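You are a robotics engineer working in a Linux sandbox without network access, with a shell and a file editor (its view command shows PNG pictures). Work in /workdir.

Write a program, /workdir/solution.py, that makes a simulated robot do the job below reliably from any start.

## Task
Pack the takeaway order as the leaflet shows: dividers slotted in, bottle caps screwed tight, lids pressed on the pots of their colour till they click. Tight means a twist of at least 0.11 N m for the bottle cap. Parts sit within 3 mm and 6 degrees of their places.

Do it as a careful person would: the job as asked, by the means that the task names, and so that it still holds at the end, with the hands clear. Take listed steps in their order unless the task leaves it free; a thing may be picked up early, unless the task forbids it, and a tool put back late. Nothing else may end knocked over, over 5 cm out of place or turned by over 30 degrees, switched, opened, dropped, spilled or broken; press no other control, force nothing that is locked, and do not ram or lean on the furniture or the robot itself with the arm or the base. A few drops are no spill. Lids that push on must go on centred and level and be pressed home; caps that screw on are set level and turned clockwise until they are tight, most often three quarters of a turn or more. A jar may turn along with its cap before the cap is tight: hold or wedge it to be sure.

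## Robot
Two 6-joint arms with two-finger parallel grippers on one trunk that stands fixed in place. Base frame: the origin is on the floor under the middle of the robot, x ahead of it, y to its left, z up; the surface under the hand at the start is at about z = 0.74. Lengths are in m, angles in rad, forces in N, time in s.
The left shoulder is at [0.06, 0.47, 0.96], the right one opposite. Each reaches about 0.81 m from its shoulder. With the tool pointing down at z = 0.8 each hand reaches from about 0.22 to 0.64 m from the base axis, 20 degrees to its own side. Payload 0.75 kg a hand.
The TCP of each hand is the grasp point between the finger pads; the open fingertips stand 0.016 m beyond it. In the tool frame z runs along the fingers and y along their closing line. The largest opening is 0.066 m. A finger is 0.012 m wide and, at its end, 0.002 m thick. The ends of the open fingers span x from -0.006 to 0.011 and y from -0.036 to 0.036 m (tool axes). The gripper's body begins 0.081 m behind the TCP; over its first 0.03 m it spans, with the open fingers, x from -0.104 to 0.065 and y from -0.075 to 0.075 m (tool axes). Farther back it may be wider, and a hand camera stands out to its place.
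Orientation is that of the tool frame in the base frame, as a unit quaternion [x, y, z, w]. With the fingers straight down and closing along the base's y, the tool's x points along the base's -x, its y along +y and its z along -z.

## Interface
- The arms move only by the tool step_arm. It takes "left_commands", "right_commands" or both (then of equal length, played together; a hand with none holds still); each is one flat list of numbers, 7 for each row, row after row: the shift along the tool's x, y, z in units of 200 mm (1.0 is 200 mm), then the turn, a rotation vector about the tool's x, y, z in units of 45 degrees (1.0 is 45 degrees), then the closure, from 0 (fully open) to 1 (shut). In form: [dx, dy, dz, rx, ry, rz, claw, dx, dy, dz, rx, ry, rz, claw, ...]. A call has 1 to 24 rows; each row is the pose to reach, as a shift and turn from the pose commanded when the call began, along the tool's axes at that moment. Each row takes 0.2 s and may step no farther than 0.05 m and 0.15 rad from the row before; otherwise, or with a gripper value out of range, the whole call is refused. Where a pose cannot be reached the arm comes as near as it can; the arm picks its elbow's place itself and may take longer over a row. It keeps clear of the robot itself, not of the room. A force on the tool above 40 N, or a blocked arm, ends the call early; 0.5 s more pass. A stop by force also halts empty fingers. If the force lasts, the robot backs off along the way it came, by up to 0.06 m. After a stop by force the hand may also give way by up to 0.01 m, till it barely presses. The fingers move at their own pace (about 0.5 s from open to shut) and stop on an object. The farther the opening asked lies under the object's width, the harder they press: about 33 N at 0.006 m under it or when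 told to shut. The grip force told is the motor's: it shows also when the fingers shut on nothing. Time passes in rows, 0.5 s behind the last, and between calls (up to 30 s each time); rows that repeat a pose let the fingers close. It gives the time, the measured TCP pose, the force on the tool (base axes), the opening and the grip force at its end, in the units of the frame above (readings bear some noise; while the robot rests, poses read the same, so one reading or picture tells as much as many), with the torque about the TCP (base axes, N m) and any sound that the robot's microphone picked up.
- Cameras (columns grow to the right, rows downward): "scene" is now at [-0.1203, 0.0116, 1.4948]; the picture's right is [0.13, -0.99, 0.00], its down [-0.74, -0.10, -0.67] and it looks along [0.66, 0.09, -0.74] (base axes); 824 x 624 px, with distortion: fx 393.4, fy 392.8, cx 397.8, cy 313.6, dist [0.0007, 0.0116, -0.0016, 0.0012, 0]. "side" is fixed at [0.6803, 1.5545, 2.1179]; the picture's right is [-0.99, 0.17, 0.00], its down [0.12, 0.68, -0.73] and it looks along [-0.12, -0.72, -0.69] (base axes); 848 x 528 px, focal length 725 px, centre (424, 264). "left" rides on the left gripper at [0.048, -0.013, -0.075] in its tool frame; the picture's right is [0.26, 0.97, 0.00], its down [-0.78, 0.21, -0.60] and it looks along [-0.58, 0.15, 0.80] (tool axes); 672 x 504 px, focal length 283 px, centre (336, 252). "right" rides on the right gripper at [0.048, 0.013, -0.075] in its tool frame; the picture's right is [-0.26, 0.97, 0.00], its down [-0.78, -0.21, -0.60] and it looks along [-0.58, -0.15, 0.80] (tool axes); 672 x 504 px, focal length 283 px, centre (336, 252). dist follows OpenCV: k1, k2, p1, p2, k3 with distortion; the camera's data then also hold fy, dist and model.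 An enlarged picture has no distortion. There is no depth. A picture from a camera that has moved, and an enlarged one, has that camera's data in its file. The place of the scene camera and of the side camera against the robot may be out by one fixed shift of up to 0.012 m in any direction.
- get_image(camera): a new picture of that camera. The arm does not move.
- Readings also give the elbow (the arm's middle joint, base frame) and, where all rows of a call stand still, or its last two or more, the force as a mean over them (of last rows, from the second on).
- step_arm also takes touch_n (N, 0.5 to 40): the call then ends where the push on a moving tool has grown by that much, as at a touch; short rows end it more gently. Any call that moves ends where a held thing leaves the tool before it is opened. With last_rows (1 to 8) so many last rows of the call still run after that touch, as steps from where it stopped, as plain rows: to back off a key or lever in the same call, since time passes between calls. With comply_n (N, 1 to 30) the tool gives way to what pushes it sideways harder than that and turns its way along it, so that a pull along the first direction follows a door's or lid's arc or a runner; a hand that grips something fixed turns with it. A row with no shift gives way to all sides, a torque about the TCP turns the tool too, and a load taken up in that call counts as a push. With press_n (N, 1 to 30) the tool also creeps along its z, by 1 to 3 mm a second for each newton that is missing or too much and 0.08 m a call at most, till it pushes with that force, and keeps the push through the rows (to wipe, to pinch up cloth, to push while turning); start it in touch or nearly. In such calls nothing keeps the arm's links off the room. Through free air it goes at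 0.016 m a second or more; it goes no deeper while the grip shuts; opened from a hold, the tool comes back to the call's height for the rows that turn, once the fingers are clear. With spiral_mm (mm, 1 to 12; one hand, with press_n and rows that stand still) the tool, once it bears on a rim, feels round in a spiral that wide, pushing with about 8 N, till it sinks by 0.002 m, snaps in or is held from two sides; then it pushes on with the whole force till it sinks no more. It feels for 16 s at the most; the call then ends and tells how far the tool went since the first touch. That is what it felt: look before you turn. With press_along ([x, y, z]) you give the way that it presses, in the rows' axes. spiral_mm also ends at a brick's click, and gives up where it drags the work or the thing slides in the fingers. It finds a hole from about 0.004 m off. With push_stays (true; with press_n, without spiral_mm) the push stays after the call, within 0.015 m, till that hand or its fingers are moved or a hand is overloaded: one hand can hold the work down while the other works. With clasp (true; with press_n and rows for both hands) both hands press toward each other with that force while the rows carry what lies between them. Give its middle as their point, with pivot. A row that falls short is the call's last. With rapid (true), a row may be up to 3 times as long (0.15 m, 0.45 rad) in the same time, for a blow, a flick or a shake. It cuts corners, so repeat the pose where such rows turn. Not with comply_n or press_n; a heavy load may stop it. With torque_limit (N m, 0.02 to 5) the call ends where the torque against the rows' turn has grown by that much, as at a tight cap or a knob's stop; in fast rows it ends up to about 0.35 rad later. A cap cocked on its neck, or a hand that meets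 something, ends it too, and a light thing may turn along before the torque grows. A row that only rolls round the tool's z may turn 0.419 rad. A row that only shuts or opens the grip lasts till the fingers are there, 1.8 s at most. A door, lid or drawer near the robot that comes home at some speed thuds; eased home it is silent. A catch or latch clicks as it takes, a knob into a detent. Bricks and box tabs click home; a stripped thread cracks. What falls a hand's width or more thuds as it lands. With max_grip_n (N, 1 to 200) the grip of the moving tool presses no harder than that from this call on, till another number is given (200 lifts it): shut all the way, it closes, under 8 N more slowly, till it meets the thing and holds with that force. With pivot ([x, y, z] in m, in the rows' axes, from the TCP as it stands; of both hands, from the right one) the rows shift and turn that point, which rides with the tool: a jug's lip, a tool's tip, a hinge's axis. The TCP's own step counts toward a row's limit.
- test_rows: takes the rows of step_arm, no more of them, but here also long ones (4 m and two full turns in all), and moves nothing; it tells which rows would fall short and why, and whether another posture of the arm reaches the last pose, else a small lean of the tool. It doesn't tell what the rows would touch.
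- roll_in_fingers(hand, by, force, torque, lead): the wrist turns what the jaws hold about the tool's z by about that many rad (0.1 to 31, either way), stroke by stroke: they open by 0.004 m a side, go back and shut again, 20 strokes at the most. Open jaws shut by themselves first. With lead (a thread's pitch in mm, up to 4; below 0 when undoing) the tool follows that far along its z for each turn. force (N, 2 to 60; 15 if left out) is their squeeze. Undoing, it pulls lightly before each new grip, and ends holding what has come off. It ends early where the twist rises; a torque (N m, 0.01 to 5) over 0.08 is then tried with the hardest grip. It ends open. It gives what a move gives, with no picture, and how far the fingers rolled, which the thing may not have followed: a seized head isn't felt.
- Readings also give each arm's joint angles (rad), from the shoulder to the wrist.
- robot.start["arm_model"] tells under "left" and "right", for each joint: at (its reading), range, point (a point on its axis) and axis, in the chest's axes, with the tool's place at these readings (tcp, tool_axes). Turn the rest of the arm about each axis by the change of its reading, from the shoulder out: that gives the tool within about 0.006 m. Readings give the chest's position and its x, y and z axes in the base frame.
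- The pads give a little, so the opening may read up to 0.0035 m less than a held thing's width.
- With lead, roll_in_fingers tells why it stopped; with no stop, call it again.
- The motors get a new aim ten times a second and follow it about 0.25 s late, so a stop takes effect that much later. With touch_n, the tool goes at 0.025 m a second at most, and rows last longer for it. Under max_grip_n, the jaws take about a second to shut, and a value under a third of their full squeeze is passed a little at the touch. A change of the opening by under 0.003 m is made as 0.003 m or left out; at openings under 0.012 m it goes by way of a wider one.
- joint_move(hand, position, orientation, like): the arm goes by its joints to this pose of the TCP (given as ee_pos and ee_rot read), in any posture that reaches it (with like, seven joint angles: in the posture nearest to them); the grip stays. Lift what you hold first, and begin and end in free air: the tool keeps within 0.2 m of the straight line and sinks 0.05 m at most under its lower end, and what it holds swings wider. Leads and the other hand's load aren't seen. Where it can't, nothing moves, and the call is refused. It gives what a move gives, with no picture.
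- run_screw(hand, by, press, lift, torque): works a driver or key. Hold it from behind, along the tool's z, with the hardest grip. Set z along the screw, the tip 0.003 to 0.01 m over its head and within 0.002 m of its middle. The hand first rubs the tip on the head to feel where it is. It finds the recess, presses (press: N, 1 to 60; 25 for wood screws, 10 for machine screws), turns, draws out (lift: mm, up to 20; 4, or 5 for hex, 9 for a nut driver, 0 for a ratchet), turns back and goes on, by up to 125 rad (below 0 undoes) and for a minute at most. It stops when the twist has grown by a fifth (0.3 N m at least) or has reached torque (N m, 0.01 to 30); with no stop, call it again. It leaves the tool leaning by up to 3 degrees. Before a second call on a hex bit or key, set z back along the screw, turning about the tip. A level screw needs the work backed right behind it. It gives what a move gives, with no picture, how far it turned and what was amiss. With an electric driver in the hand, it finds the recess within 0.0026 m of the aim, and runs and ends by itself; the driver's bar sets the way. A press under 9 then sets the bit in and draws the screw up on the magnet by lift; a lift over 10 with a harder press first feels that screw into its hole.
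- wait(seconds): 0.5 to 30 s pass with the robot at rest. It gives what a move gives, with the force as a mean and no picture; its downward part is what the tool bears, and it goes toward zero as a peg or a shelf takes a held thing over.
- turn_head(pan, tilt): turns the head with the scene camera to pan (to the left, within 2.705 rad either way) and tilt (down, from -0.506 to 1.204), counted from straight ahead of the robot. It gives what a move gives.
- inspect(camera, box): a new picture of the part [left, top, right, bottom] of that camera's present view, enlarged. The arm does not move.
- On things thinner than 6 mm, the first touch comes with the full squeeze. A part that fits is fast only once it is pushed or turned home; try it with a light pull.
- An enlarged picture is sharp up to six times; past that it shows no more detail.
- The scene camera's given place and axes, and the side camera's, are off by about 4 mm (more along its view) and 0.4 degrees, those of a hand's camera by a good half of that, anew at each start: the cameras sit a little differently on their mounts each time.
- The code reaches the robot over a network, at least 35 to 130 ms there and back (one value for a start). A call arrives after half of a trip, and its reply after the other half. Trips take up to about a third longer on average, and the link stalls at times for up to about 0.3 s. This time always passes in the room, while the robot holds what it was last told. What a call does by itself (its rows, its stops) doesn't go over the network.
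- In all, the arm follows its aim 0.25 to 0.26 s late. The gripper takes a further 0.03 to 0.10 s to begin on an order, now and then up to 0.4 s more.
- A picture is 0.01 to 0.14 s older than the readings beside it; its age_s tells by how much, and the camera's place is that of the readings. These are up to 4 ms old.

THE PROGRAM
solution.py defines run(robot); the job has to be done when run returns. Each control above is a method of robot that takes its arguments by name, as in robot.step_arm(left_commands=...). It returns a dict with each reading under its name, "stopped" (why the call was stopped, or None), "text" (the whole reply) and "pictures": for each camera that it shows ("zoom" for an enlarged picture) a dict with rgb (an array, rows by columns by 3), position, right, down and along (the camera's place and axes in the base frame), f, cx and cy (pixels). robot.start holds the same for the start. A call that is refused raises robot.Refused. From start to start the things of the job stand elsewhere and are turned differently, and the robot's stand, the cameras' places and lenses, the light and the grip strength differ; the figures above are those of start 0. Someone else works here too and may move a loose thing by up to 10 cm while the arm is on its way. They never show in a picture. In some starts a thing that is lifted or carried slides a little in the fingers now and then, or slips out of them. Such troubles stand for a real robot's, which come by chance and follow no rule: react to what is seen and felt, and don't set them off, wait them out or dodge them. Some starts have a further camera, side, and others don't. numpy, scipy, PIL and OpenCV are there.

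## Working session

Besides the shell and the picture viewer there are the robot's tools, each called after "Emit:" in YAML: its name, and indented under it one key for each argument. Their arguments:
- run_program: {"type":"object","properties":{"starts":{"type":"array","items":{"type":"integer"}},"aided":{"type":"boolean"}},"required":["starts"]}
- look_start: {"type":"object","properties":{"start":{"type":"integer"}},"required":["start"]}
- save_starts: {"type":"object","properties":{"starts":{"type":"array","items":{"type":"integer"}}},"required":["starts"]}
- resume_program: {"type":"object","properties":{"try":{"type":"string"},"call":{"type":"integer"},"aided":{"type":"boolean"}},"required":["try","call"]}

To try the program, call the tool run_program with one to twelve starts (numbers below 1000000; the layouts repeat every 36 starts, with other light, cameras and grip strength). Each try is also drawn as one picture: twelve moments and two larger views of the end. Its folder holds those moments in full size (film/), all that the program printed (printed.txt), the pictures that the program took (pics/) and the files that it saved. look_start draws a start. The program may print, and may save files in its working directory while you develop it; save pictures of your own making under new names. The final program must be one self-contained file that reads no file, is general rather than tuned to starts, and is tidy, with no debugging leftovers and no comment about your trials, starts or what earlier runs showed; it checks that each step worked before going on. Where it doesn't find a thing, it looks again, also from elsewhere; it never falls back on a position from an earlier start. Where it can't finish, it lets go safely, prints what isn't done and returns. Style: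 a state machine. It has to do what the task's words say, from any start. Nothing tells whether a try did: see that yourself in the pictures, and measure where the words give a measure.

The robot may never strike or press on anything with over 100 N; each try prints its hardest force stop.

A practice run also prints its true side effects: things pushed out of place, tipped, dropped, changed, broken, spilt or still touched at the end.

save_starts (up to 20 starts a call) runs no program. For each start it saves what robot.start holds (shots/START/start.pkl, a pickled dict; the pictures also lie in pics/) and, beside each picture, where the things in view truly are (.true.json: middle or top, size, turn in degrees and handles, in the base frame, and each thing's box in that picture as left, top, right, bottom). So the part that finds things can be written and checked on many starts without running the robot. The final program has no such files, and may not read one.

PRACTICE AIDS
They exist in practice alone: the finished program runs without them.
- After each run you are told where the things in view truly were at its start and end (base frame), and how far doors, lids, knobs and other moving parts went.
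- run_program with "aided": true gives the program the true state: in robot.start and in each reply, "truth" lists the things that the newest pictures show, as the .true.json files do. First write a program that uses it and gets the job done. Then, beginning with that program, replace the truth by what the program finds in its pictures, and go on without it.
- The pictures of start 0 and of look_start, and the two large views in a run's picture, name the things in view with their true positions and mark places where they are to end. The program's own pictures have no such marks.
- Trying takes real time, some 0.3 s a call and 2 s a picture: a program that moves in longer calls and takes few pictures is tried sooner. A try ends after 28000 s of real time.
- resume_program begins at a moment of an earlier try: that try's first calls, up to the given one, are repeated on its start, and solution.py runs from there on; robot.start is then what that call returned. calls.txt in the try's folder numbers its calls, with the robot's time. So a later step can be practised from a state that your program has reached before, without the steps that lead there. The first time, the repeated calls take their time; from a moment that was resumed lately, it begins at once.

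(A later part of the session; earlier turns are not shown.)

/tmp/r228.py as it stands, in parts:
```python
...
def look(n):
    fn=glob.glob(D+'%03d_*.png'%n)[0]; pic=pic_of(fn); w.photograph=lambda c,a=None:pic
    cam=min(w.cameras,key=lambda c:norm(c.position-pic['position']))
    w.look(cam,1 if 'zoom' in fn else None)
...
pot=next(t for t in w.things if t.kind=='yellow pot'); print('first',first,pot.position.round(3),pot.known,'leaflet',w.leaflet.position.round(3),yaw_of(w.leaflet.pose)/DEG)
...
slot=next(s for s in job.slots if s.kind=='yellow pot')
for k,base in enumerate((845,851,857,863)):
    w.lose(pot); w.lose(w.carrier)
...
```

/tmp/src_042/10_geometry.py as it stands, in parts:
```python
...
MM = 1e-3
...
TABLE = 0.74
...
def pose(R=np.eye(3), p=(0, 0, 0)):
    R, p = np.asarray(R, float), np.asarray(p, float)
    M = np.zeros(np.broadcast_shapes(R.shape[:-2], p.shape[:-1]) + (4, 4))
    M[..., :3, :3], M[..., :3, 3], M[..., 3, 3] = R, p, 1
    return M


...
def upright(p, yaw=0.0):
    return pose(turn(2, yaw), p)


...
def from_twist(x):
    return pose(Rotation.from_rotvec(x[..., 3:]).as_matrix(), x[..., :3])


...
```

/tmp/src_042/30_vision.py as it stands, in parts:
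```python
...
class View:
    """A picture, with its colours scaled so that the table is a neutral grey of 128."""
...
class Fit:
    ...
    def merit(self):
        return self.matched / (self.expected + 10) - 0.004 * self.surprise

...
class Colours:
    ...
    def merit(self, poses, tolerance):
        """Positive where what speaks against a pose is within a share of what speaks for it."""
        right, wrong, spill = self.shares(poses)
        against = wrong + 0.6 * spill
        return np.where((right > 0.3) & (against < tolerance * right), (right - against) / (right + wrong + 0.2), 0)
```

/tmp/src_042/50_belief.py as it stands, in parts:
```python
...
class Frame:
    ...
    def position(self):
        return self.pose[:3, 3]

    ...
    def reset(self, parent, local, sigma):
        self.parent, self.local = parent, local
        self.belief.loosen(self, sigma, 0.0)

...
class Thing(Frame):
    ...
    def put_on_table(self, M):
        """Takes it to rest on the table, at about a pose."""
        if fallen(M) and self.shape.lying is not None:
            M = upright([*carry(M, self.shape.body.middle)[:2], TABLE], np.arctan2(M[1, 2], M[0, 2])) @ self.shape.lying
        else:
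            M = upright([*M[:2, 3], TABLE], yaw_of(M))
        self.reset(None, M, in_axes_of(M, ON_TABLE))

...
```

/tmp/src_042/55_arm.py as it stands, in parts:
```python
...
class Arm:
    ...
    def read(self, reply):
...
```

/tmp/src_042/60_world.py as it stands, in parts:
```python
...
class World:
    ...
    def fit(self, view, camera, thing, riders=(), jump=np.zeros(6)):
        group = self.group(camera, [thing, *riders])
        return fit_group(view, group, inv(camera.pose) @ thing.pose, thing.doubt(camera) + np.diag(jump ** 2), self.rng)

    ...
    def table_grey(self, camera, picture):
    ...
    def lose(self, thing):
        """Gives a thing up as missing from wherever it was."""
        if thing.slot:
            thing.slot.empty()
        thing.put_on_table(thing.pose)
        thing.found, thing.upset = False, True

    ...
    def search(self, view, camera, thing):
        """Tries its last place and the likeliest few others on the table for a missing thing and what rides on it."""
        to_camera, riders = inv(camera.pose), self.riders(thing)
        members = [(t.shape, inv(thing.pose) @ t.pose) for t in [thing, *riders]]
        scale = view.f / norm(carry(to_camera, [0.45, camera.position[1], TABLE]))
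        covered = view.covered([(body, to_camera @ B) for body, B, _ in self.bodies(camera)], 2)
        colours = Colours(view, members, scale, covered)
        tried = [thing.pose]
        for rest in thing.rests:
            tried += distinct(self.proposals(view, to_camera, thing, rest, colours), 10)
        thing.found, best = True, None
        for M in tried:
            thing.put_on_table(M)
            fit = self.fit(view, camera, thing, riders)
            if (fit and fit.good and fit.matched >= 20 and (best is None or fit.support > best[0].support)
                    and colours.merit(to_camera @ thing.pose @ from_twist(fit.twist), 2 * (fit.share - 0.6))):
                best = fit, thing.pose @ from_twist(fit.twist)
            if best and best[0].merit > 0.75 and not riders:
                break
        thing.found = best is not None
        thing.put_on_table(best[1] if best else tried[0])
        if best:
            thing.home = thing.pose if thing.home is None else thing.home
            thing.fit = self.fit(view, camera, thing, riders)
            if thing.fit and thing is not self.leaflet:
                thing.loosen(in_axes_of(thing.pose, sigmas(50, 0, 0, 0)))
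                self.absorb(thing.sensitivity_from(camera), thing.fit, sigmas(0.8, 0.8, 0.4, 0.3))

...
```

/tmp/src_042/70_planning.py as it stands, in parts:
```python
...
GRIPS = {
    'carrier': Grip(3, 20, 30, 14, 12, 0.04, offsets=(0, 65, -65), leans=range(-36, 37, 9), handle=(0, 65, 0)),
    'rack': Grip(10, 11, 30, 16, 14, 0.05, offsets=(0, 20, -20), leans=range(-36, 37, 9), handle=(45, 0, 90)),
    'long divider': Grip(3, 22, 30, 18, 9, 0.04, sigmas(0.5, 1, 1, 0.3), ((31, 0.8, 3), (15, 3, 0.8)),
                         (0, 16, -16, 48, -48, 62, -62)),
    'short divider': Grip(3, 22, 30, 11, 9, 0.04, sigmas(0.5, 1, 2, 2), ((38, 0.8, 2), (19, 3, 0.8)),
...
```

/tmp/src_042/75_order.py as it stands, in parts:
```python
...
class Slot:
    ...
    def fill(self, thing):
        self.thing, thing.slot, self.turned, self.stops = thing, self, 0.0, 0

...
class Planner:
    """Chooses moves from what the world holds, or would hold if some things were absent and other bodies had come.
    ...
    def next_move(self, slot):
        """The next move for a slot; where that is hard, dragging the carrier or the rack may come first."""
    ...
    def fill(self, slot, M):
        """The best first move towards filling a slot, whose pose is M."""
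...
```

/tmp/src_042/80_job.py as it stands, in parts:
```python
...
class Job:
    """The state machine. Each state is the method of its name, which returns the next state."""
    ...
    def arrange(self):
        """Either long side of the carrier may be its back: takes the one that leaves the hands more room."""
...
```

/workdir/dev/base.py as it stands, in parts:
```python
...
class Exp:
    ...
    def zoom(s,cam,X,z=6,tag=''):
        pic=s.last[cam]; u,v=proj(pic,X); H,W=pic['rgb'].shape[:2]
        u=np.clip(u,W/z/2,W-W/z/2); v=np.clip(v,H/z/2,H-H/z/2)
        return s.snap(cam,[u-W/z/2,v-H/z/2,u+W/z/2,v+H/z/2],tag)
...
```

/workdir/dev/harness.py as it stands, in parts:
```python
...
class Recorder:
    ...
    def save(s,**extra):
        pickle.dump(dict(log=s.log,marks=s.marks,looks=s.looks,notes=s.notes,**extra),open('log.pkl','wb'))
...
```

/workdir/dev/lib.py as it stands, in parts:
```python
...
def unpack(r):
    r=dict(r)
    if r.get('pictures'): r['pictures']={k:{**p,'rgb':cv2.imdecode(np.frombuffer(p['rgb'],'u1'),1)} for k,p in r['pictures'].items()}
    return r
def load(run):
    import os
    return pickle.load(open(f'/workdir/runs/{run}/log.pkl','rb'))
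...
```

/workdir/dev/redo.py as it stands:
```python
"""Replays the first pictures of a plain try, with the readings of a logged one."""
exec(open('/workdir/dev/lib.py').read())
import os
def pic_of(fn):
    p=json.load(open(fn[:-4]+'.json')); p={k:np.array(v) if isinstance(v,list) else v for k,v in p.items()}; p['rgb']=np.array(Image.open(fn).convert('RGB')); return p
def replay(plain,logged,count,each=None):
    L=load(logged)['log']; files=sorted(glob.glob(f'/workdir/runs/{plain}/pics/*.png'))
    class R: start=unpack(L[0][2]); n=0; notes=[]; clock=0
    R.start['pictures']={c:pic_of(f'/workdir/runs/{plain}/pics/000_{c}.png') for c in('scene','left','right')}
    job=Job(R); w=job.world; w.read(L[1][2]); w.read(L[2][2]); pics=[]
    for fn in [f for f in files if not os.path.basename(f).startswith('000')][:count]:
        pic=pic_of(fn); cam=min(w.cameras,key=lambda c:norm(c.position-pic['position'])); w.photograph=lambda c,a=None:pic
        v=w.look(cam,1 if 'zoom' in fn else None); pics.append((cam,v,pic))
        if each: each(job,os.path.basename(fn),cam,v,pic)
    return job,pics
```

View /tmp/s228.png

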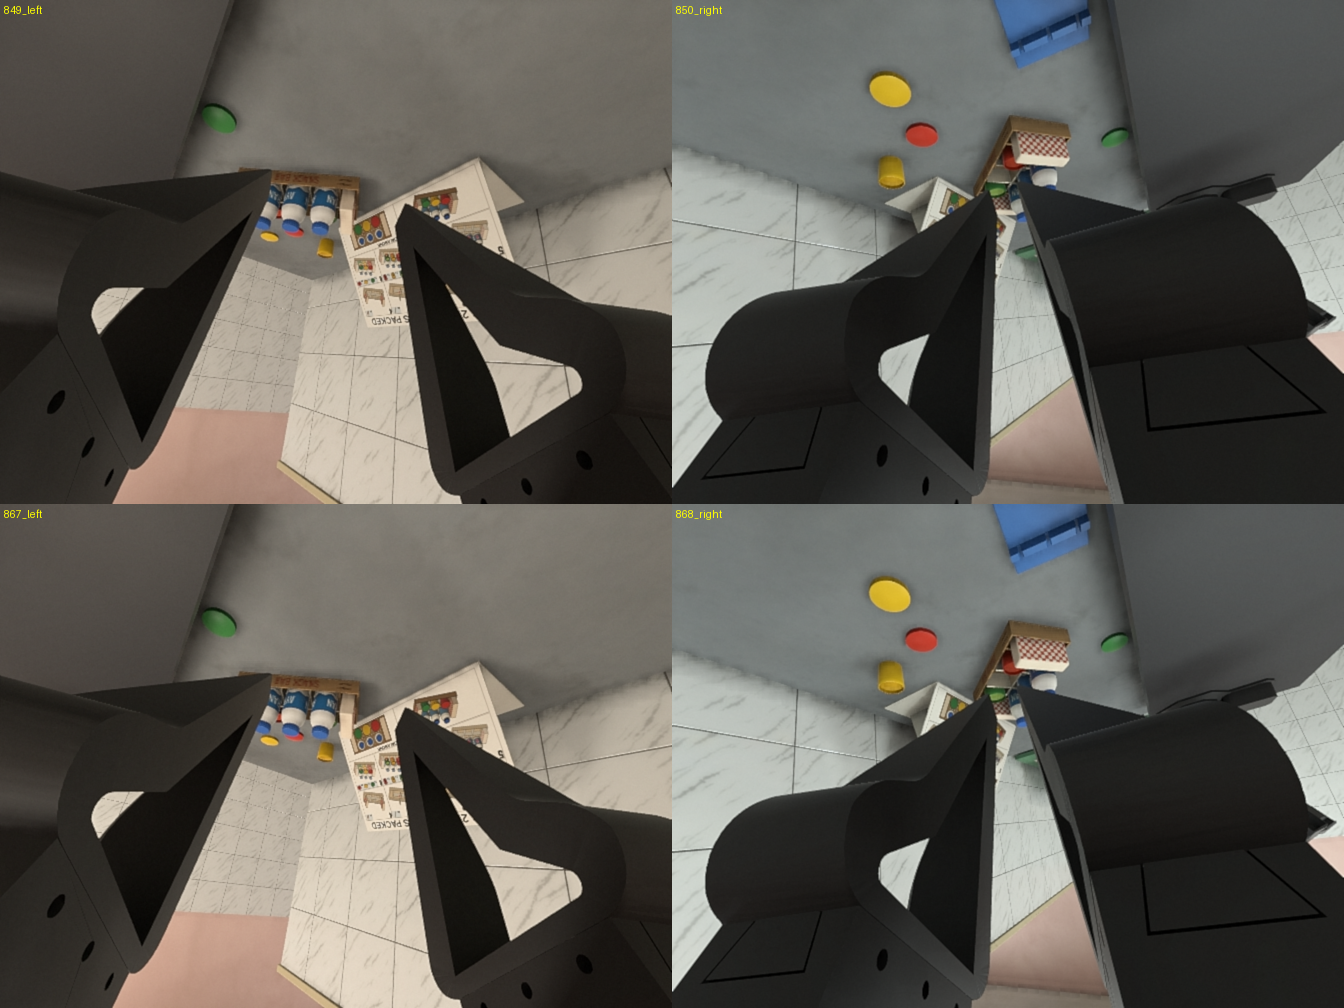

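```bash
cd /workdir; export OMP_NUM_THREADS=1 OPENBLAS_NUM_THREADS=1; python3 - <<'E'
s=open('/tmp/r228.py').read()
s=s[:s.index('for k,base in')]+'''
look(845); look(846); look(847)
home=pot.pose.copy(); pic=pic_of(D+'845_zoom.png'); view=View(pic,w.table_grey(w.scene,pic))
rng=np.random.default_rng(1); cov=w.belief.cov.copy(); cam=w.scene.local.copy()
for k in range(40):
    w.belief.cov=cov.copy(); w.scene.local=cam.copy()
    pot.local=upright([*(home[:2,3]+rng.uniform(-.06,.06,2)),TABLE],rng.uniform(-3,3)); start=pot.position; w.lose(pot)
    w.search(view,w.scene,pot)
    print(k,((start-home[:3,3])/MM).round(),pot.found,pot.lies,((pot.position-home[:3,3])/MM).round(1),pot.fit and (pot.fit.matched,pot.fit.expected,round(pot.fit.merit,2),round(pot.fit.support,1)), '' if not pot.lies else Planner(w).next_move(slot).cost)
'''
open('/tmp/r228b.py','w').write(s)
E
time python3 /tmp/r228b.py; grep -n "class Fit" -A75 src/30_vision.py
```

```text
first [4, 6, 7, 8, 9, 10] [ 0.652 -0.187  0.74 ] True leaflet [0.613 0.128 0.74 ] -89.98715034910195
0 [ 1. 54.  0.] True False [-1.2  0.3  0.1] (26, 27, np.float64(0.7), np.float64(24.5)) 
1 [ 54. -23.   0.] True False [-1.2  0.2  0.1] (25, 27, np.float64(0.68), np.float64(22.0)) 
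2 [ 39. -11.   0.] True False [-1.2  0.3  0.1] (26, 27, np.float64(0.7), np.float64(24.5)) 
3 [-57.  30.   0.] True True [-24.    6.6  22.7] (25, 27, np.float64(0.68), np.float64(22.0)) inf
4 [-20.  35.   0.] True True [-23.9   6.4  22.7] (25, 27, np.float64(0.68), np.float64(22.0)) inf
5 [ -6. -44.   0.] True False [-1.1  0.2  0.1] (26, 27, np.float64(0.7), np.float64(24.5)) 
6 [-36. -29.   0.] True False [-1.1  0.2  0.1] (25, 27, np.float64(0.68), np.float64(22.0)) 
7 [-26.  -2.   0.] True False [-1.   0.3  0.1] (26, 27, np.float64(0.7), np.float64(24.5)) 
8 [55. 27.  0.] True False [-1.1  0.1  0.1] (26, 27, np.float64(0.7), np.float64(24.5)) 
9 [-27. -41.   0.] True False [-1.1  0.2  0.1] (26, 27, np.float64(0.7), np.float64(24.5)) 
10 [  2. -46.   0.] True False [-1.1  0.2  0.1] (26, 27, np.float64(0.7), np.float64(24.5)) 
11 [33. 14.  0.] True False [-1.2  0.2  0.1] (26, 27, np.float64(0.7), np.float64(24.5)) 
12 [-55.   3.   0.] True False [-1.1  0.2  0.1] (25, 27, np.float64(0.68), np.float64(22.0)) 
13 [-53.  17.   0.] True True [-23.9   6.5  22.7] (26, 27, np.float64(0.7), np.float64(24.5)) inf
14 [ 11. -29.   0.] True False [-1.2  0.3  0.1] (26, 27, np.float64(0.7), np.float64(24.5)) 
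15 [1. 1. 0.] True False [-1.2  0.2  0.1] (26, 27, np.float64(0.7), np.float64(24.5)) 
16 [-42.  38.   0.] True True [-24.    6.5  22.7] (25, 27, np.float64(0.68), np.float64(22.0)) inf
17 [ 34. -37.   0.] True True [-23.9   6.5  22.7] (25, 27, np.float64(0.68), np.float64(21.9)) inf
18 [-37. -50.   0.] True False [-1.2  0.3  0.1] (26, 27, np.float64(0.7), np.float64(24.5)) 
19 [43. 45.  0.] True False [-1.2  0.2  0.1] (26, 27, np.float64(0.7), np.float64(24.5)) 
20 [-27. -59.   0.] True False [-1.2  0.2  0.1] (26, 27, np.float64(0.7), np.float64(24.5)) 
21 [26. 40.  0.] True False [-1.2  0.2  0.1] (26, 27, np.float64(0.7), np.float64(24.5)) 
22 [-34.  17.   0.] True False [-1.2  0.3  0.1] (26, 27, np.float64(0.7), np.float64(24.5)) 
23 [ 56. -42.   0.] True False [-1.1  0.2  0.1] (26, 27, np.float64(0.7), np.float64(24.5)) 
24 [47. -9.  0.] True False [-1.1  0.2  0.1] (26, 27, np.float64(0.7), np.float64(24.5)) 
25 [-57.  21.   0.] True False [-1.2  0.2  0.1] (26, 27, np.float64(0.7), np.float64(24.5)) 
26 [39. 46.  0.] True False [-1.1  0.2  0.1] (26, 27, np.float64(0.7), np.float64(24.5)) 
27 [-31.  32.   0.] True False [-1.2  0.2  0.1] (26, 27, np.float64(0.7), np.float64(24.5)) 
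28 [ 40. -52.   0.] True False [-1.1  0.3  0.1] (26, 27, np.float64(0.7), np.float64(24.5)) 
29 [-40. -15.   0.] True False [-1.1  0.2  0.1] (25, 27, np.float64(0.68), np.float64(22.0)) 
30 [ 23. -39.   0.] True False [-1.1  0.2  0.1] (26, 27, np.float64(0.7), np.float64(24.5)) 
31 [-59. -29.   0.] True False [-1.2  0.2  0.1] (26, 27, np.float64(0.7), np.float64(24.5)) 
32 [-47.  16.   0.] True True [-24.    6.5  22.7] (25, 27, np.float64(0.68), np.float64(21.9)) inf
33 [27. 18.  0.] True False [-1.1  0.2  0.1] (25, 27, np.float64(0.68), np.float64(22.0)) 
34 [44. 16.  0.] True False [-1.1  0.2  0.1] (26, 27, np.float64(0.7), np.float64(24.5)) 
35 [-19.   5.   0.] True False [-1.1  0.3  0.1] (26, 27, np.float64(0.7), np.float64(24.5)) 
36 [ 60. -31.   0.] True False [-1.   0.1  0.1] (25, 27, np.float64(0.68), np.float64(22.0)) 
37 [-51. -29.   0.] True False [-1.2  0.2  0.1] (26, 27, np.float64(0.7), np.float64(24.5)) 
38 [ 24. -45.   0.] True False [-1.1  0.2  0.1] (25, 27, np.float64(0.68), np.float64(22.0)) 
39 [-9. 20.  0.] True False [-1.1  0.2  0.1] (26, 27, np.float64(0.7), np.float64(24.5)) 
190:class Fit:
191-    twist: np.ndarray           # from the expected pose to the fitted one
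192-    weight: np.ndarray          # information that the picture holds on the twist
193-    pull: np.ndarray            # weight times the twist that the picture alone would give
194-    expected: int               # edge samples that should show
195-    matched: int                # those of them that do
196-    surprise: float             # squared Mahalanobis length of the twist
197-    felt: bool = False          # whether the fingers tell that the thing is there
198-
199-    @property
200-    def share(self):
201-        return self.matched / max(self.expected, 1)
202-
203-    @property
204-    def good(self):
205-        enough = 0.4 if self.felt and self.matched >= 50 else 0.55
206-        return self.share > enough and self.matched >= 12 and self.surprise < 30
207-
208-    @property
209-    def merit(self):
210-        return self.matched / (self.expected + 10) - 0.004 * self.surprise
211-
212-    @property
213-    def support(self):
214-        """What speaks for one of several poses far apart. Unlike the share, it doesn't favour those that are hidden."""
215-        return self.matched - 1.5 * (self.expected - self.matched) - 0.5 * self.surprise
216-
217-    def beats(self, other, lead):
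218-        """Whether this fit from a wider search is much better than another, or bears out one that seemed far off."""
219-        far_off = other.share > 0.65 and not other.good
220-        return self.good and self.matched >= 30 and (far_off or self.share > max(0.7, other.share + lead))
221-
222-    def damped(self, floor):
223-        """Weight and pull, if the fit is trusted no further than the standard deviations of the floor."""
224-        damping = inv(np.eye(6) + self.weight * floor ** 2)
225-        return damping @ self.weight, damping @ self.pull
226-
227-    def evidence(self, floor, cov):
228-        """The fit's log likelihood under some uncertainty of the expected pose, but for a constant."""
229-        weight, pull = self.damped(floor)
230-        spread = np.eye(6) + cov @ weight
231-        return (pull @ np.linalg.solve(spread, cov @ pull) - np.linalg.slogdet(spread)[1]) / 2
232-
233-
234-def guess_twists(view, edges, M, cov, rng):
235-    """A few poses within the uncertainty at which the picture shows many of the shape's edges, and their slack."""
236-    spread = edges.spread(cov)
237-    slack = int(np.clip(spread / 4, 2, 7))
238-    pick = np.unique(np.linspace(0, len(edges) - 1, 150).astype(int))
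239-    points, channels = edges.points[pick], edges.channels[pick]
240-    bins = np.round(np.arctan2(*edges.normals[pick].T[::-1]) / (np.pi / 4)).astype(int) % 8
241-    low = np.maximum(edges.pixels.min(0) - 4 * spread - 12, 0).astype(int)
242-    high = np.minimum(edges.pixels.max(0) + 4 * spread + 12, view.size).astype(int)
243-    maps = {c: view.edge_maps(c, low, high, slack) for c in np.unique(channels)}
244-    root, precision = np.linalg.cholesky(cov), inv(cov)
245-
246-    def rate(twists):
247-        pixels = view.project(carry(M @ from_twist(twists), points))
248-        inside = np.all((pixels >= low) & (pixels < high), -1)
249-        x, y = np.moveaxis(np.clip(pixels - low, 0, high - low - 1).astype(int), -1, 0)
250-        total = sum((m[bins[channels == c], y[:, channels == c], x[:, channels == c]] * inside[:, channels == c]).sum(1)
251-                    for c, m in maps.items())
252-        return total / len(pick) - 0.004 * np.einsum('ni,ij,nj->n', twists, precision, twists)
253-
254-    twists = 1.3 * rng.standard_normal((int(np.clip(12 * spread ** 2, 200, 2500)), 6)) @ root.T
255-    for scale in (0.3, 0.12):
256-        best = twists[np.argsort(-rate(twists))[:25]]
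257-        twists = np.r_[best, np.repeat(best, 16, 0) + scale * rng.standard_normal((400, 6)) @ root.T]
258-    guesses = []
259-    for twist in twists[np.argsort(-rate(twists))]:
260-        if all(np.abs(edges.rates @ (twist - other)).mean() > slack for other in guesses):
261-            guesses.append(twist)
262-        if len(guesses) == 3:
263-            break
264-    return guesses, slack
265-
real	0m35.803s
user	0m33.185s
sys	0m2.604s
```

```bash
cd /workdir; export OMP_NUM_THREADS=1 OPENBLAS_NUM_THREADS=1; sed -n 1,27p src/60_world.py; cat dev/synth.py | head -60; grep -n "lying" src/20_shapes.py; ls logs 2>/dev/null | head; cat dev/build.sh
```

```text
# ------------------------------------------------------------------------------------------------------- world

INVENTORY = (['carrier', 'leaflet', 'rack', 'long divider'] + 2 * ['short divider'] + 3 * ['bottle']
             + [c + part for part in (' pot', ' lid') for c in SAUCES] + 2 * ['toast'] + 3 * ['cap'])
FLAT = np.array([1, 1, 0, 0, 0, 1])                 # the ways in which a standing thing can move
SLIDE = np.array([5, 0.3, 4, 10, 90, 10]) * MM      # of a thing in the fingers
SHOVE = sigmas(3, 1.5, 1.5, 2)                      # of one that has been touched
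SHARP = 1.6 * MM                                    # per pixel, up to which a picture can tell such a jump
RACK_SLOTS = [shift(0, y, 7 * MM) for y in (0.04, 0.0, -0.04)]
YAWS = {'leaflet': (-24, 25, 4), 'rack': (-180, 180, 9)}        # at which these are looked for, in degrees
TABLE_LOW, TABLE_HIGH = np.array([0.17, -0.62]), np.array([0.86, 0.85])


def given_pose(picture):
    u, _, v = np.linalg.svd(np.stack([picture['right'], picture['down'], picture['along']], 1))
    return pose(u @ v, picture['position'])


def distinct(poses, count):
    """The first few poses that aren't close to an earlier one."""
    kept = []
    for M in poses:
        if all(norm((M - other)[:3, 3]) > 0.02 or abs(wrap(yaw_of(M) - yaw_of(other))) > 0.3 for other in kept):
            kept.append(M)
        if len(kept) == count:
"""synth.py SEED...: plans jobs on perturbed layouts."""
exec(open('/workdir/dev/plan.py').read())
def gap(a,M,others):
    return min(clearance(M[None],a.shape.skin,others)[0],0.03)
def synth(seed):
    rng=np.random.default_rng(seed); job=setup(seed%18); w=job.world
    if not(.55<w.leaflet.position[0]<.8): w.leaflet.reset(None,upright([.74,.1,TABLE],-np.pi/2),ON_TABLE); 
    tops=[t for t in w.things if t.parent is None and t is not w.leaflet]
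    far=max(min(norm(t.position[:2]-shoulder(s)[:2]) for s in(1,-1)) for t in tops)
    for rep in range(3):
      for t in tops:
        for k in range(20):
            d=(.015 if t in(w.carrier,w.rack) else .035)*rng.standard_normal(2)
            M=upright([*(t.position[:2]+d),TABLE],yaw_of(t.pose)+rng.standard_normal()*(4 if t is w.rack else 15 if t is w.carrier else 60)*DEG)
            x,y=M[:2,3]
            if t is w.carrier and not(.368<x<.5 and -.065<y<.255): continue
            if t is w.rack and not(.243<x<.425 and -.303<y<-.08 and abs(wrap(yaw_of(M)-np.pi/2,np.pi))<20*DEG): continue
            if x<.22 or x>.78 or y<-.45 or y>.71 or min(norm(M[:2,3]-shoulder(s)[:2]) for s in(1,-1))>max(far,.7): continue
            obs=w.obstacles(t); skins=[(t,M)]+[(r,M@r.local) for r in w.riders(t)]
            if all(gap(a,A,obs)>.013 for a,A in skins) and all(gap(o,o.pose,[(a.shape.body,A) for a,A in skins])>.013 for o in w.things if o.known and o is not t and o.parent is not t):
                t.local=M; break
    return job
if sys.argv[0].endswith('synth.py'):
    for n in [int(x) for x in sys.argv[1:] if x[0]!='-']:
        t0=time.time(); job=synth(n); FAIL.clear(); out=play(job,90)
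        print(n,'%.0fs'%(time.time()-t0),'' if all(s.done for s in job.slots) else 'UNDONE',' '.join(out),flush=True)
45:    lying: np.ndarray = None    # its pose when it has fallen over along x, from the spot on the table under its middle
64:def turned_shape(profile, colour, channel, lying=None):
65:    return Shape(Body(rings(profile)), colour, ((rings(profile, 72), whole(channel)),), round=True, lying=lying)
109:                 'bottle', outlines, edges, round=True, lying=on_its_side(27.1, 120))
#!/bin/bash
# build.sh [extra files]: solution.py = src + extra
cd /workdir; cat src/[0-9]*.py "$@" > solution.py; python3 -m py_compile solution.py && wc -l solution.py
```

```bash
cd /workdir; export OMP_NUM_THREADS=1 OPENBLAS_NUM_THREADS=1; python3 - <<'E'
exec(open('/tmp/ed.py').read())
fn='src/60_world.py'
s=open(fn).read()
a=s.index('        thing.found, best = True, None\n'); b=s.index('            thing.home = thing.pose if')
s=s[:a]+'''        thing.found, best, most = True, None, -np.inf
        for M in tried:
            thing.put_on_table(M)
            fit = self.fit(view, camera, thing, riders)
            if fit and fit.good and fit.matched >= 20:
                fitted, support = thing.pose @ from_twist(fit.twist), fit.support - LEAD * thing.lies * fit.expected
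                if support > most and colours.merit(to_camera @ fitted, 2 * (fit.share - 0.6)):
                    best, most = fitted, support
                    if fit.merit > 0.75 and not (riders or thing.lies):
                        break
        thing.found = best is not None
        thing.put_on_table(best if thing.found else tried[0])
        if thing.found:
'''+s[b:]
s=s.replace('''        """Tries its last place and the likeliest few others on the table for a missing thing and what rides on it."""
''','''        """Tries its last place and the likeliest few others on the table for a missing thing and what rides on it.

        Seen aslant, a thing may have the same outline standing as lying, so it counts as fallen only by some lead.
        """
''')
s=s.replace('''RACK_SLOTS = [''','''LEAD = 0.25                                         # per edge sample, by which a fallen pose has to fit better
RACK_SLOTS = [''',1)
open(fn,'w').write(s)
E
diff /tmp/src_042/60_world.py src/60_world.py; head -12 dev/lib.py; python3 /tmp/r228b.py | awk '{print $0}' | grep -c "True False"; ls runs | tr '\n' ' '
```

```text
10a11
> LEAD = 0.25                                         # per edge sample, by which a fallen pose has to fit better
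248c249,252
<         """Tries its last place and the likeliest few others on the table for a missing thing and what rides on it."""
---
>         """Tries its last place and the likeliest few others on the table for a missing thing and what rides on it.
> 
>         Seen aslant, a thing may have the same outline standing as lying, so it counts as fallen only by some lead.
>         """
257c261
<         thing.found, best = True, None
---
>         thing.found, best, most = True, None, -np.inf
261,265c265,270
<             if (fit and fit.good and fit.matched >= 20 and (best is None or fit.support > best[0].support)
<                     and colours.merit(to_camera @ thing.pose @ from_twist(fit.twist), 2 * (fit.share - 0.6))):
<                 best = fit, thing.pose @ from_twist(fit.twist)
<             if best and best[0].merit > 0.75 and not riders:
<                 break
---
>             if fit and fit.good and fit.matched >= 20:
>                 fitted, support = thing.pose @ from_twist(fit.twist), fit.support - LEAD * thing.lies * fit.expected
>                 if support > most and colours.merit(to_camera @ fitted, 2 * (fit.share - 0.6)):
>                     best, most = fitted, support
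>                     if fit.merit > 0.75 and not (riders or thing.lies):
>                         break
267,268c272,273
<         thing.put_on_table(best[1] if best else tried[0])
<         if best:
---
>         thing.put_on_table(best if thing.found else tried[0])
>         if thing.found:
"""Loads the source modules into one namespace, plus drawing helpers."""
import re, glob, sys, pickle, json, time
from PIL import Image
for _f in sorted(glob.glob(__import__('os').environ.get('SRC','/workdir/src')+'/[0-9]*.py')): exec(compile(open(_f).read(),_f,'exec'))
np.set_printoptions(precision=4, suppress=True, linewidth=200)
def cam_of(pic):
    R=np.stack([pic['right'],pic['down'],pic['along']],1); u,_,v=np.linalg.svd(R)
    return pose(u@v,pic['position'])
def draw_edges(im,view,edges,k=1,col=None):
    off=edges.offsets(view,1.5) if len(edges) else []
    for p,o in zip(edges.pixels,off):
        c=col or ((0,255,0) if abs(o)<0.9 else (255,0,255))
40
002_start0 003_start0 004_start0 005_start0 006_start0 006_start1 006_start2 006_start3 007_start5 008_start1 008_start12 008_start13 008_start2 008_start3 008_start4 009_start6 009_start9 010_start6 010_start9 011_start5 012_start6 012_start9 013_start5 013_start9 014_start5 014_start9 015_start9 016_start9 017_start6 018_start9 019_start9 020_start6 020_start9 021_start0 021_start1 021_start13 021_start7 021_start9 022_start10 022_start11 022_start12 022_start14 022_start15 022_start16 022_start2 022_start3 022_start4 022_start5 022_start6 022_start8 023_start15 023_start16 023_start17 023_start2 023_start3 023_start4 023_start5 023_start6 023_start7 023_start8 025_start8 026_start37 026_start38 026_start39 026_start40 026_start41 026_start42 026_start44 026_start45 026_start50 026_start51 026_start52 026_start53 027_start73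 027_start75 027_start76 027_start78 027_start80 027_start87 027_start88 027_start89 028_start109 028_start123 028_start18 028_start19 028_start20 028_start21 028_start22 028_start23 028_start24 028_start25 029_start18 030_start18 031_start111 031_start116 031_start159 031_start54 032_start116 033_start148 034_start146 034_start152 034_start165 034_start167 035_start26 035_start27 035_start28 035_start29 035_start30 037_start27 038_start31 038_start32 038_start33 038_start34 038_start35 040_start32 040_start34 041_start34 042_start207 042_start208 042_start212 042_start214 042_start216 042_start217 042_start219 042_start224 042_start228 042_start231 
```

```bash
cd /workdir; export OMP_NUM_THREADS=1 OPENBLAS_NUM_THREADS=1; ls runs/040_start34 runs/040_start34/film; cut -c1-160 runs/040_start34/printed.txt | head -30; python3 - <<'E'
import json,glob,os
fs=sorted(glob.glob('/workdir/runs/040_start34/pics/*zoom.json'),key=lambda f:int(os.path.basename(f).split('_')[0]))
print([(os.path.basename(f)[:-10],round(json.load(open(f))['f'])) for f in fs if json.load(open(f))['f']<900 and json.load(open(f))['position'][2]>1.4])
E
```

```text
runs/040_start34:
calls.txt
film
film.png
log.pkl
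notes.txt
pics
printed.txt
solution.py

runs/040_start34/film:
00_0s.png
01_22s.png
02_46s.png
03_61s.png
04_77s.png
05_100s.png
06_117s.png
07_153s.png
08_180s.png
09_213s.png
10_266s.png
11_285s.png
true lr0.0 sr0.8 sr0.8 tt1.0 tt0.0
calls 253 clock 283.9 done 5
[('005', 406)]
```

```bash
cd /workdir; export OMP_NUM_THREADS=1 OPENBLAS_NUM_THREADS=1; python3 - <<'E'
import json,glob,os
from PIL import Image,ImageDraw
fs=sorted(glob.glob('/workdir/runs/040_start34/pics/*.png'),key=lambda f:int(os.path.basename(f).split('_')[0]))[-12:]
sheet=Image.new('RGB',(4*380,3*285))
for k,f in enumerate(fs):
    im=Image.open(f).convert('RGB').resize((380,285),Image.LANCZOS); ImageDraw.Draw(im).text((4,4),os.path.basename(f),fill=(255,255,0))
    sheet.paste(im,(k%4*380,k//4*285))
sheet.save('/tmp/s.png')
E
grep -l -i -E "lies|lying|fallen|\.lies" runs/*/notes.txt | head; ls runs/040_start34/film/*.json 2>/dev/null | head -3; grep -n "def load" -A8 dev/lib.py; grep -n "^KIND" -A3 dev/lib.py
```

```text
37:def load(run):
38-    import os
39-    return pickle.load(open(f'/workdir/runs/{run}/log.pkl','rb'))
40-def qread(r,name):
41-    side=SIDES[name]; q=np.delete(r[name+'_joint angles'],2); _,_,tool,axes,points=link_poses(side,q); J=np.cross(axes,tool[:3,3]-points).T
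42-    return q+J.T@np.linalg.solve(J@J.T+0.01*np.eye(3),r[name+'_ee_pos']-shoulder(side)-tool[:3,3])
43-KIND={'takeaway carrier':'carrier','ayran bottle':'bottle','relish pot':'red pot','mustard pot':'yellow pot','herb dip pot':'green pot','wrapped toast':'toast','bottle cap':'cap','red pot lid':'red lid','green pot lid':'green lid','yellow pot lid':'yellow lid'}
44-class Replay:
45-    """Feeds logged pictures to a World."""
43:KIND={'takeaway carrier':'carrier','ayran bottle':'bottle','relish pot':'red pot','mustard pot':'yellow pot','herb dip pot':'green pot','wrapped toast':'toast','bottle cap':'cap','red pot lid':'red lid','green pot lid':'green lid','yellow pot lid':'yellow lid'}
44-class Replay:
45-    """Feeds logged pictures to a World."""
46-    def __init__(s,run):
```

View /tmp/s.png

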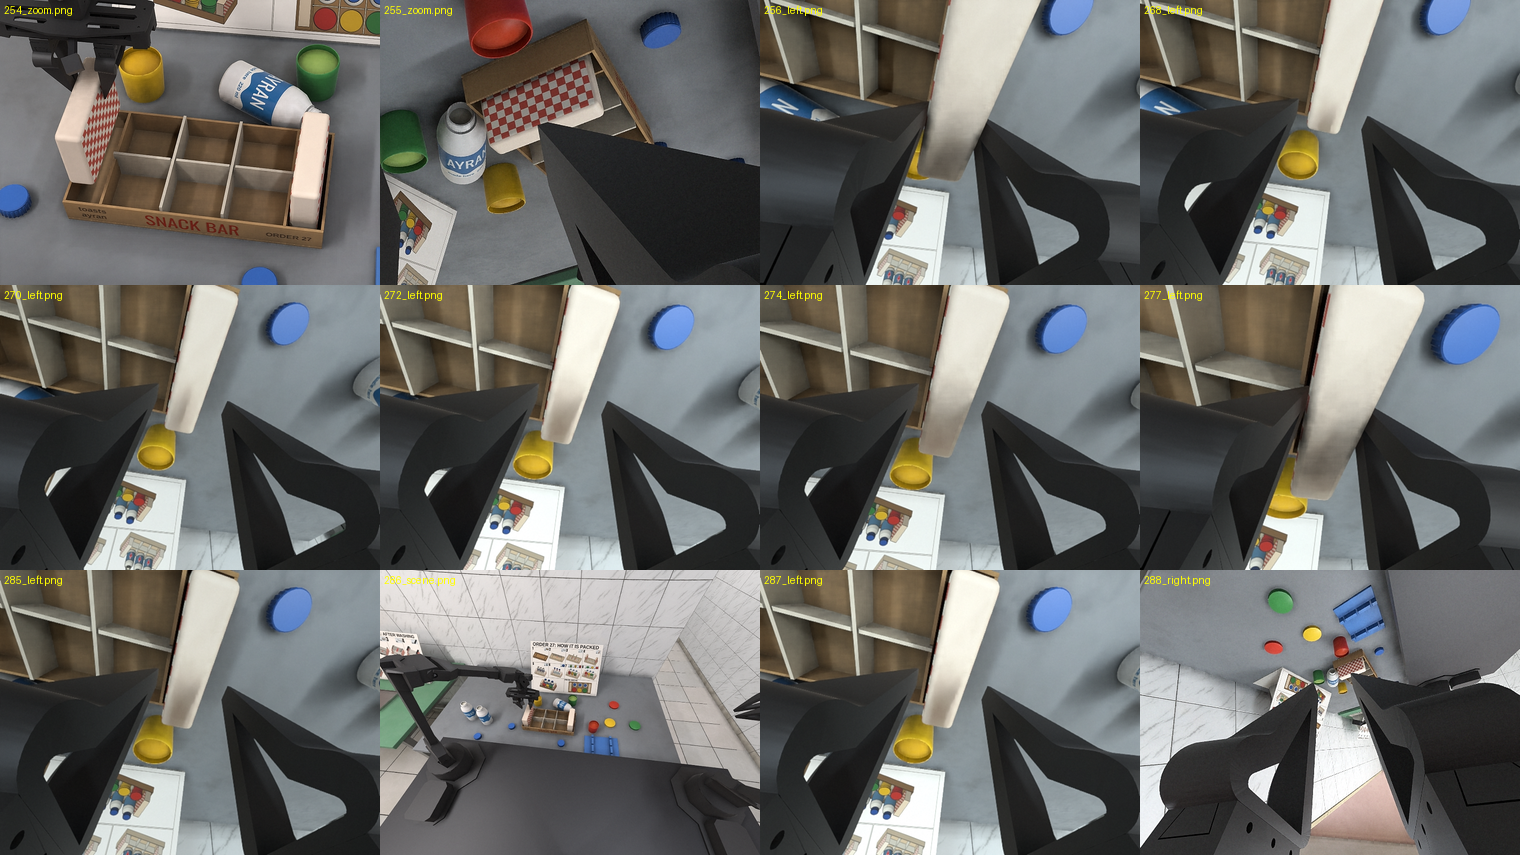

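```bash
cd /workdir; export OMP_NUM_THREADS=1 OPENBLAS_NUM_THREADS=1; cat > /tmp/r34.py <<'E'
exec(open('/workdir/dev/redo.py').read())
run='040_start34'; D=f'/workdir/runs/{run}/pics/'
L=load(run)['log']
class R: start=unpack(L[0][2]); n=0; notes=[]; clock=0
R.start['pictures']={c:pic_of(D+f'000_{c}.png') for c in('scene','left','right')}
job=Job(R); w=job.world; w.read(L[1][2]); w.read(L[2][2])
def look(n):
    fn=glob.glob(D+'%03d_*.png'%n)[0]; pic=pic_of(fn); w.photograph=lambda c,a=None:pic
    cam=min(w.cameras,key=lambda c:norm(c.position-pic['position']))
    w.look(cam,1 if 'zoom' in fn else None)
for n in [int(os.path.basename(f)[:3]) for f in sorted(glob.glob(D+'0??_zoom.png'))[:4]]: look(n)
b=min((t for t in w.things if t.kind=='bottle'),key=lambda t:t.position[1]); home=b.pose.copy(); print(home[:3,3])
job.arrange(); used=[]
for s in [s for st in job.steps for s in st][:4]:
    t=next(t for t in w.things if t.kind==s.kind and t not in used); used.append(t); t.found=True
    t.reset(w.carrier,s.place,GRIPS[s.kind].play); s.fill(t)
for name in ('254_zoom','286_scene'):
    pic=pic_of(D+name+'.png'); view=View(pic,w.table_grey(w.scene,pic)); cov=w.belief.cov.copy(); cam=w.scene.local.copy()
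    for k in range(5):
        w.belief.cov=cov.copy(); w.scene.local=cam.copy(); b.local=home; w.lose(b); t0=time.process_time(); w.search(view,w.scene,b)
        print(name,b.found,b.lies,(b.position/MM).round(),b.fit and (b.fit.matched,b.fit.expected),'%.1fs'%(time.process_time()-t0))
E
python3 /tmp/r34.py; echo OLD; SRC=/tmp/src_042 python3 /tmp/r34.py
```

```text
[0.5216 0.1576 0.7399]
254_zoom True True [511. 138. 767.] (71, 91) 2.4s
254_zoom True True [511. 138. 767.] (72, 91) 2.3s
254_zoom True True [511. 138. 767.] (71, 91) 2.4s
254_zoom True True [511. 138. 767.] (71, 91) 2.4s
254_zoom True True [511. 138. 767.] (71, 91) 2.5s
286_scene True True [511. 137. 767.] (38, 43) 0.9s
286_scene True True [511. 137. 767.] (38, 43) 0.9s
286_scene True True [511. 137. 767.] (38, 43) 0.9s
286_scene True True [511. 137. 767.] (38, 43) 0.9s
286_scene True True [511. 137. 767.] (38, 43) 0.9s
OLD
[0.5216 0.1576 0.7399]
254_zoom True True [511. 138. 767.] (71, 91) 2.6s
254_zoom True True [511. 138. 767.] (72, 91) 2.5s
254_zoom True True [511. 138. 767.] (71, 91) 2.6s
254_zoom True True [511. 138. 767.] (71, 91) 2.6s
254_zoom True True [511. 138. 767.] (71, 91) 2.6s
286_scene True True [511. 137. 767.] (38, 43) 1.0s
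286_scene True True [511. 137. 767.] (38, 43) 0.9s
286_scene True True [511. 137. 767.] (38, 43) 1.0s
286_scene True True [511. 137. 767.] (38, 43) 1.0s
286_scene True True [511. 137. 767.] (38, 43) 0.9s
```

```bash
cd /workdir; export OMP_NUM_THREADS=1 OPENBLAS_NUM_THREADS=1; dev/build.sh; awk 'length>120' solution.py | wc -l; python3 -m pyflakes solution.py 2>&1 | head -3; cp solution.py /tmp/final_043.py; rm -rf /tmp/src_043; cp -r src /tmp/src_043; python3 dev/surveys.py 0 4 9 14 20 25 27 33 2>&1 | tail -10
```

```text
2644 solution.py
0
python3.13: No module named pyflakes
  9  5.4s ca,ca,ca | ca,ca | ca,ca |  |  | 
 14  5.7s  |  |  |  |  | 
Traceback (most recent call last):
  File "/workdir/dev/surveys.py", line 35, in <module>
    for n in ns: survey(n,'-v' in sys.argv)
                 ~~~~~~^^^^^^^^^^^^^^^^^^^^
  File "/workdir/dev/surveys.py", line 4, in survey
    L=pickle.load(open(f'/workdir/surveys/{n}.pkl','rb'))
                  ~~~~^^^^^^^^^^^^^^^^^^^^^^^^^^^^^^^^^^
FileNotFoundError: [Errno 2] No such file or directory: '/workdir/surveys/20.pkl'
```

```bash
cd /workdir; export OMP_NUM_THREADS=1 OPENBLAS_NUM_THREADS=1; python3 dev/surveys.py -a 2>&1 | sed 's/ *[0-9.]*s / /' > /tmp/new.txt; SRC=/tmp/src_042 python3 dev/surveys.py -a 2>&1 | sed 's/ *[0-9.]*s / /' > /tmp/old.txt; wc -l /tmp/new.txt; diff /tmp/old.txt /tmp/new.txt && echo identical; cmp solution.py /tmp/final_043.py
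```

```text
9 /tmp/new.txt
identical
```

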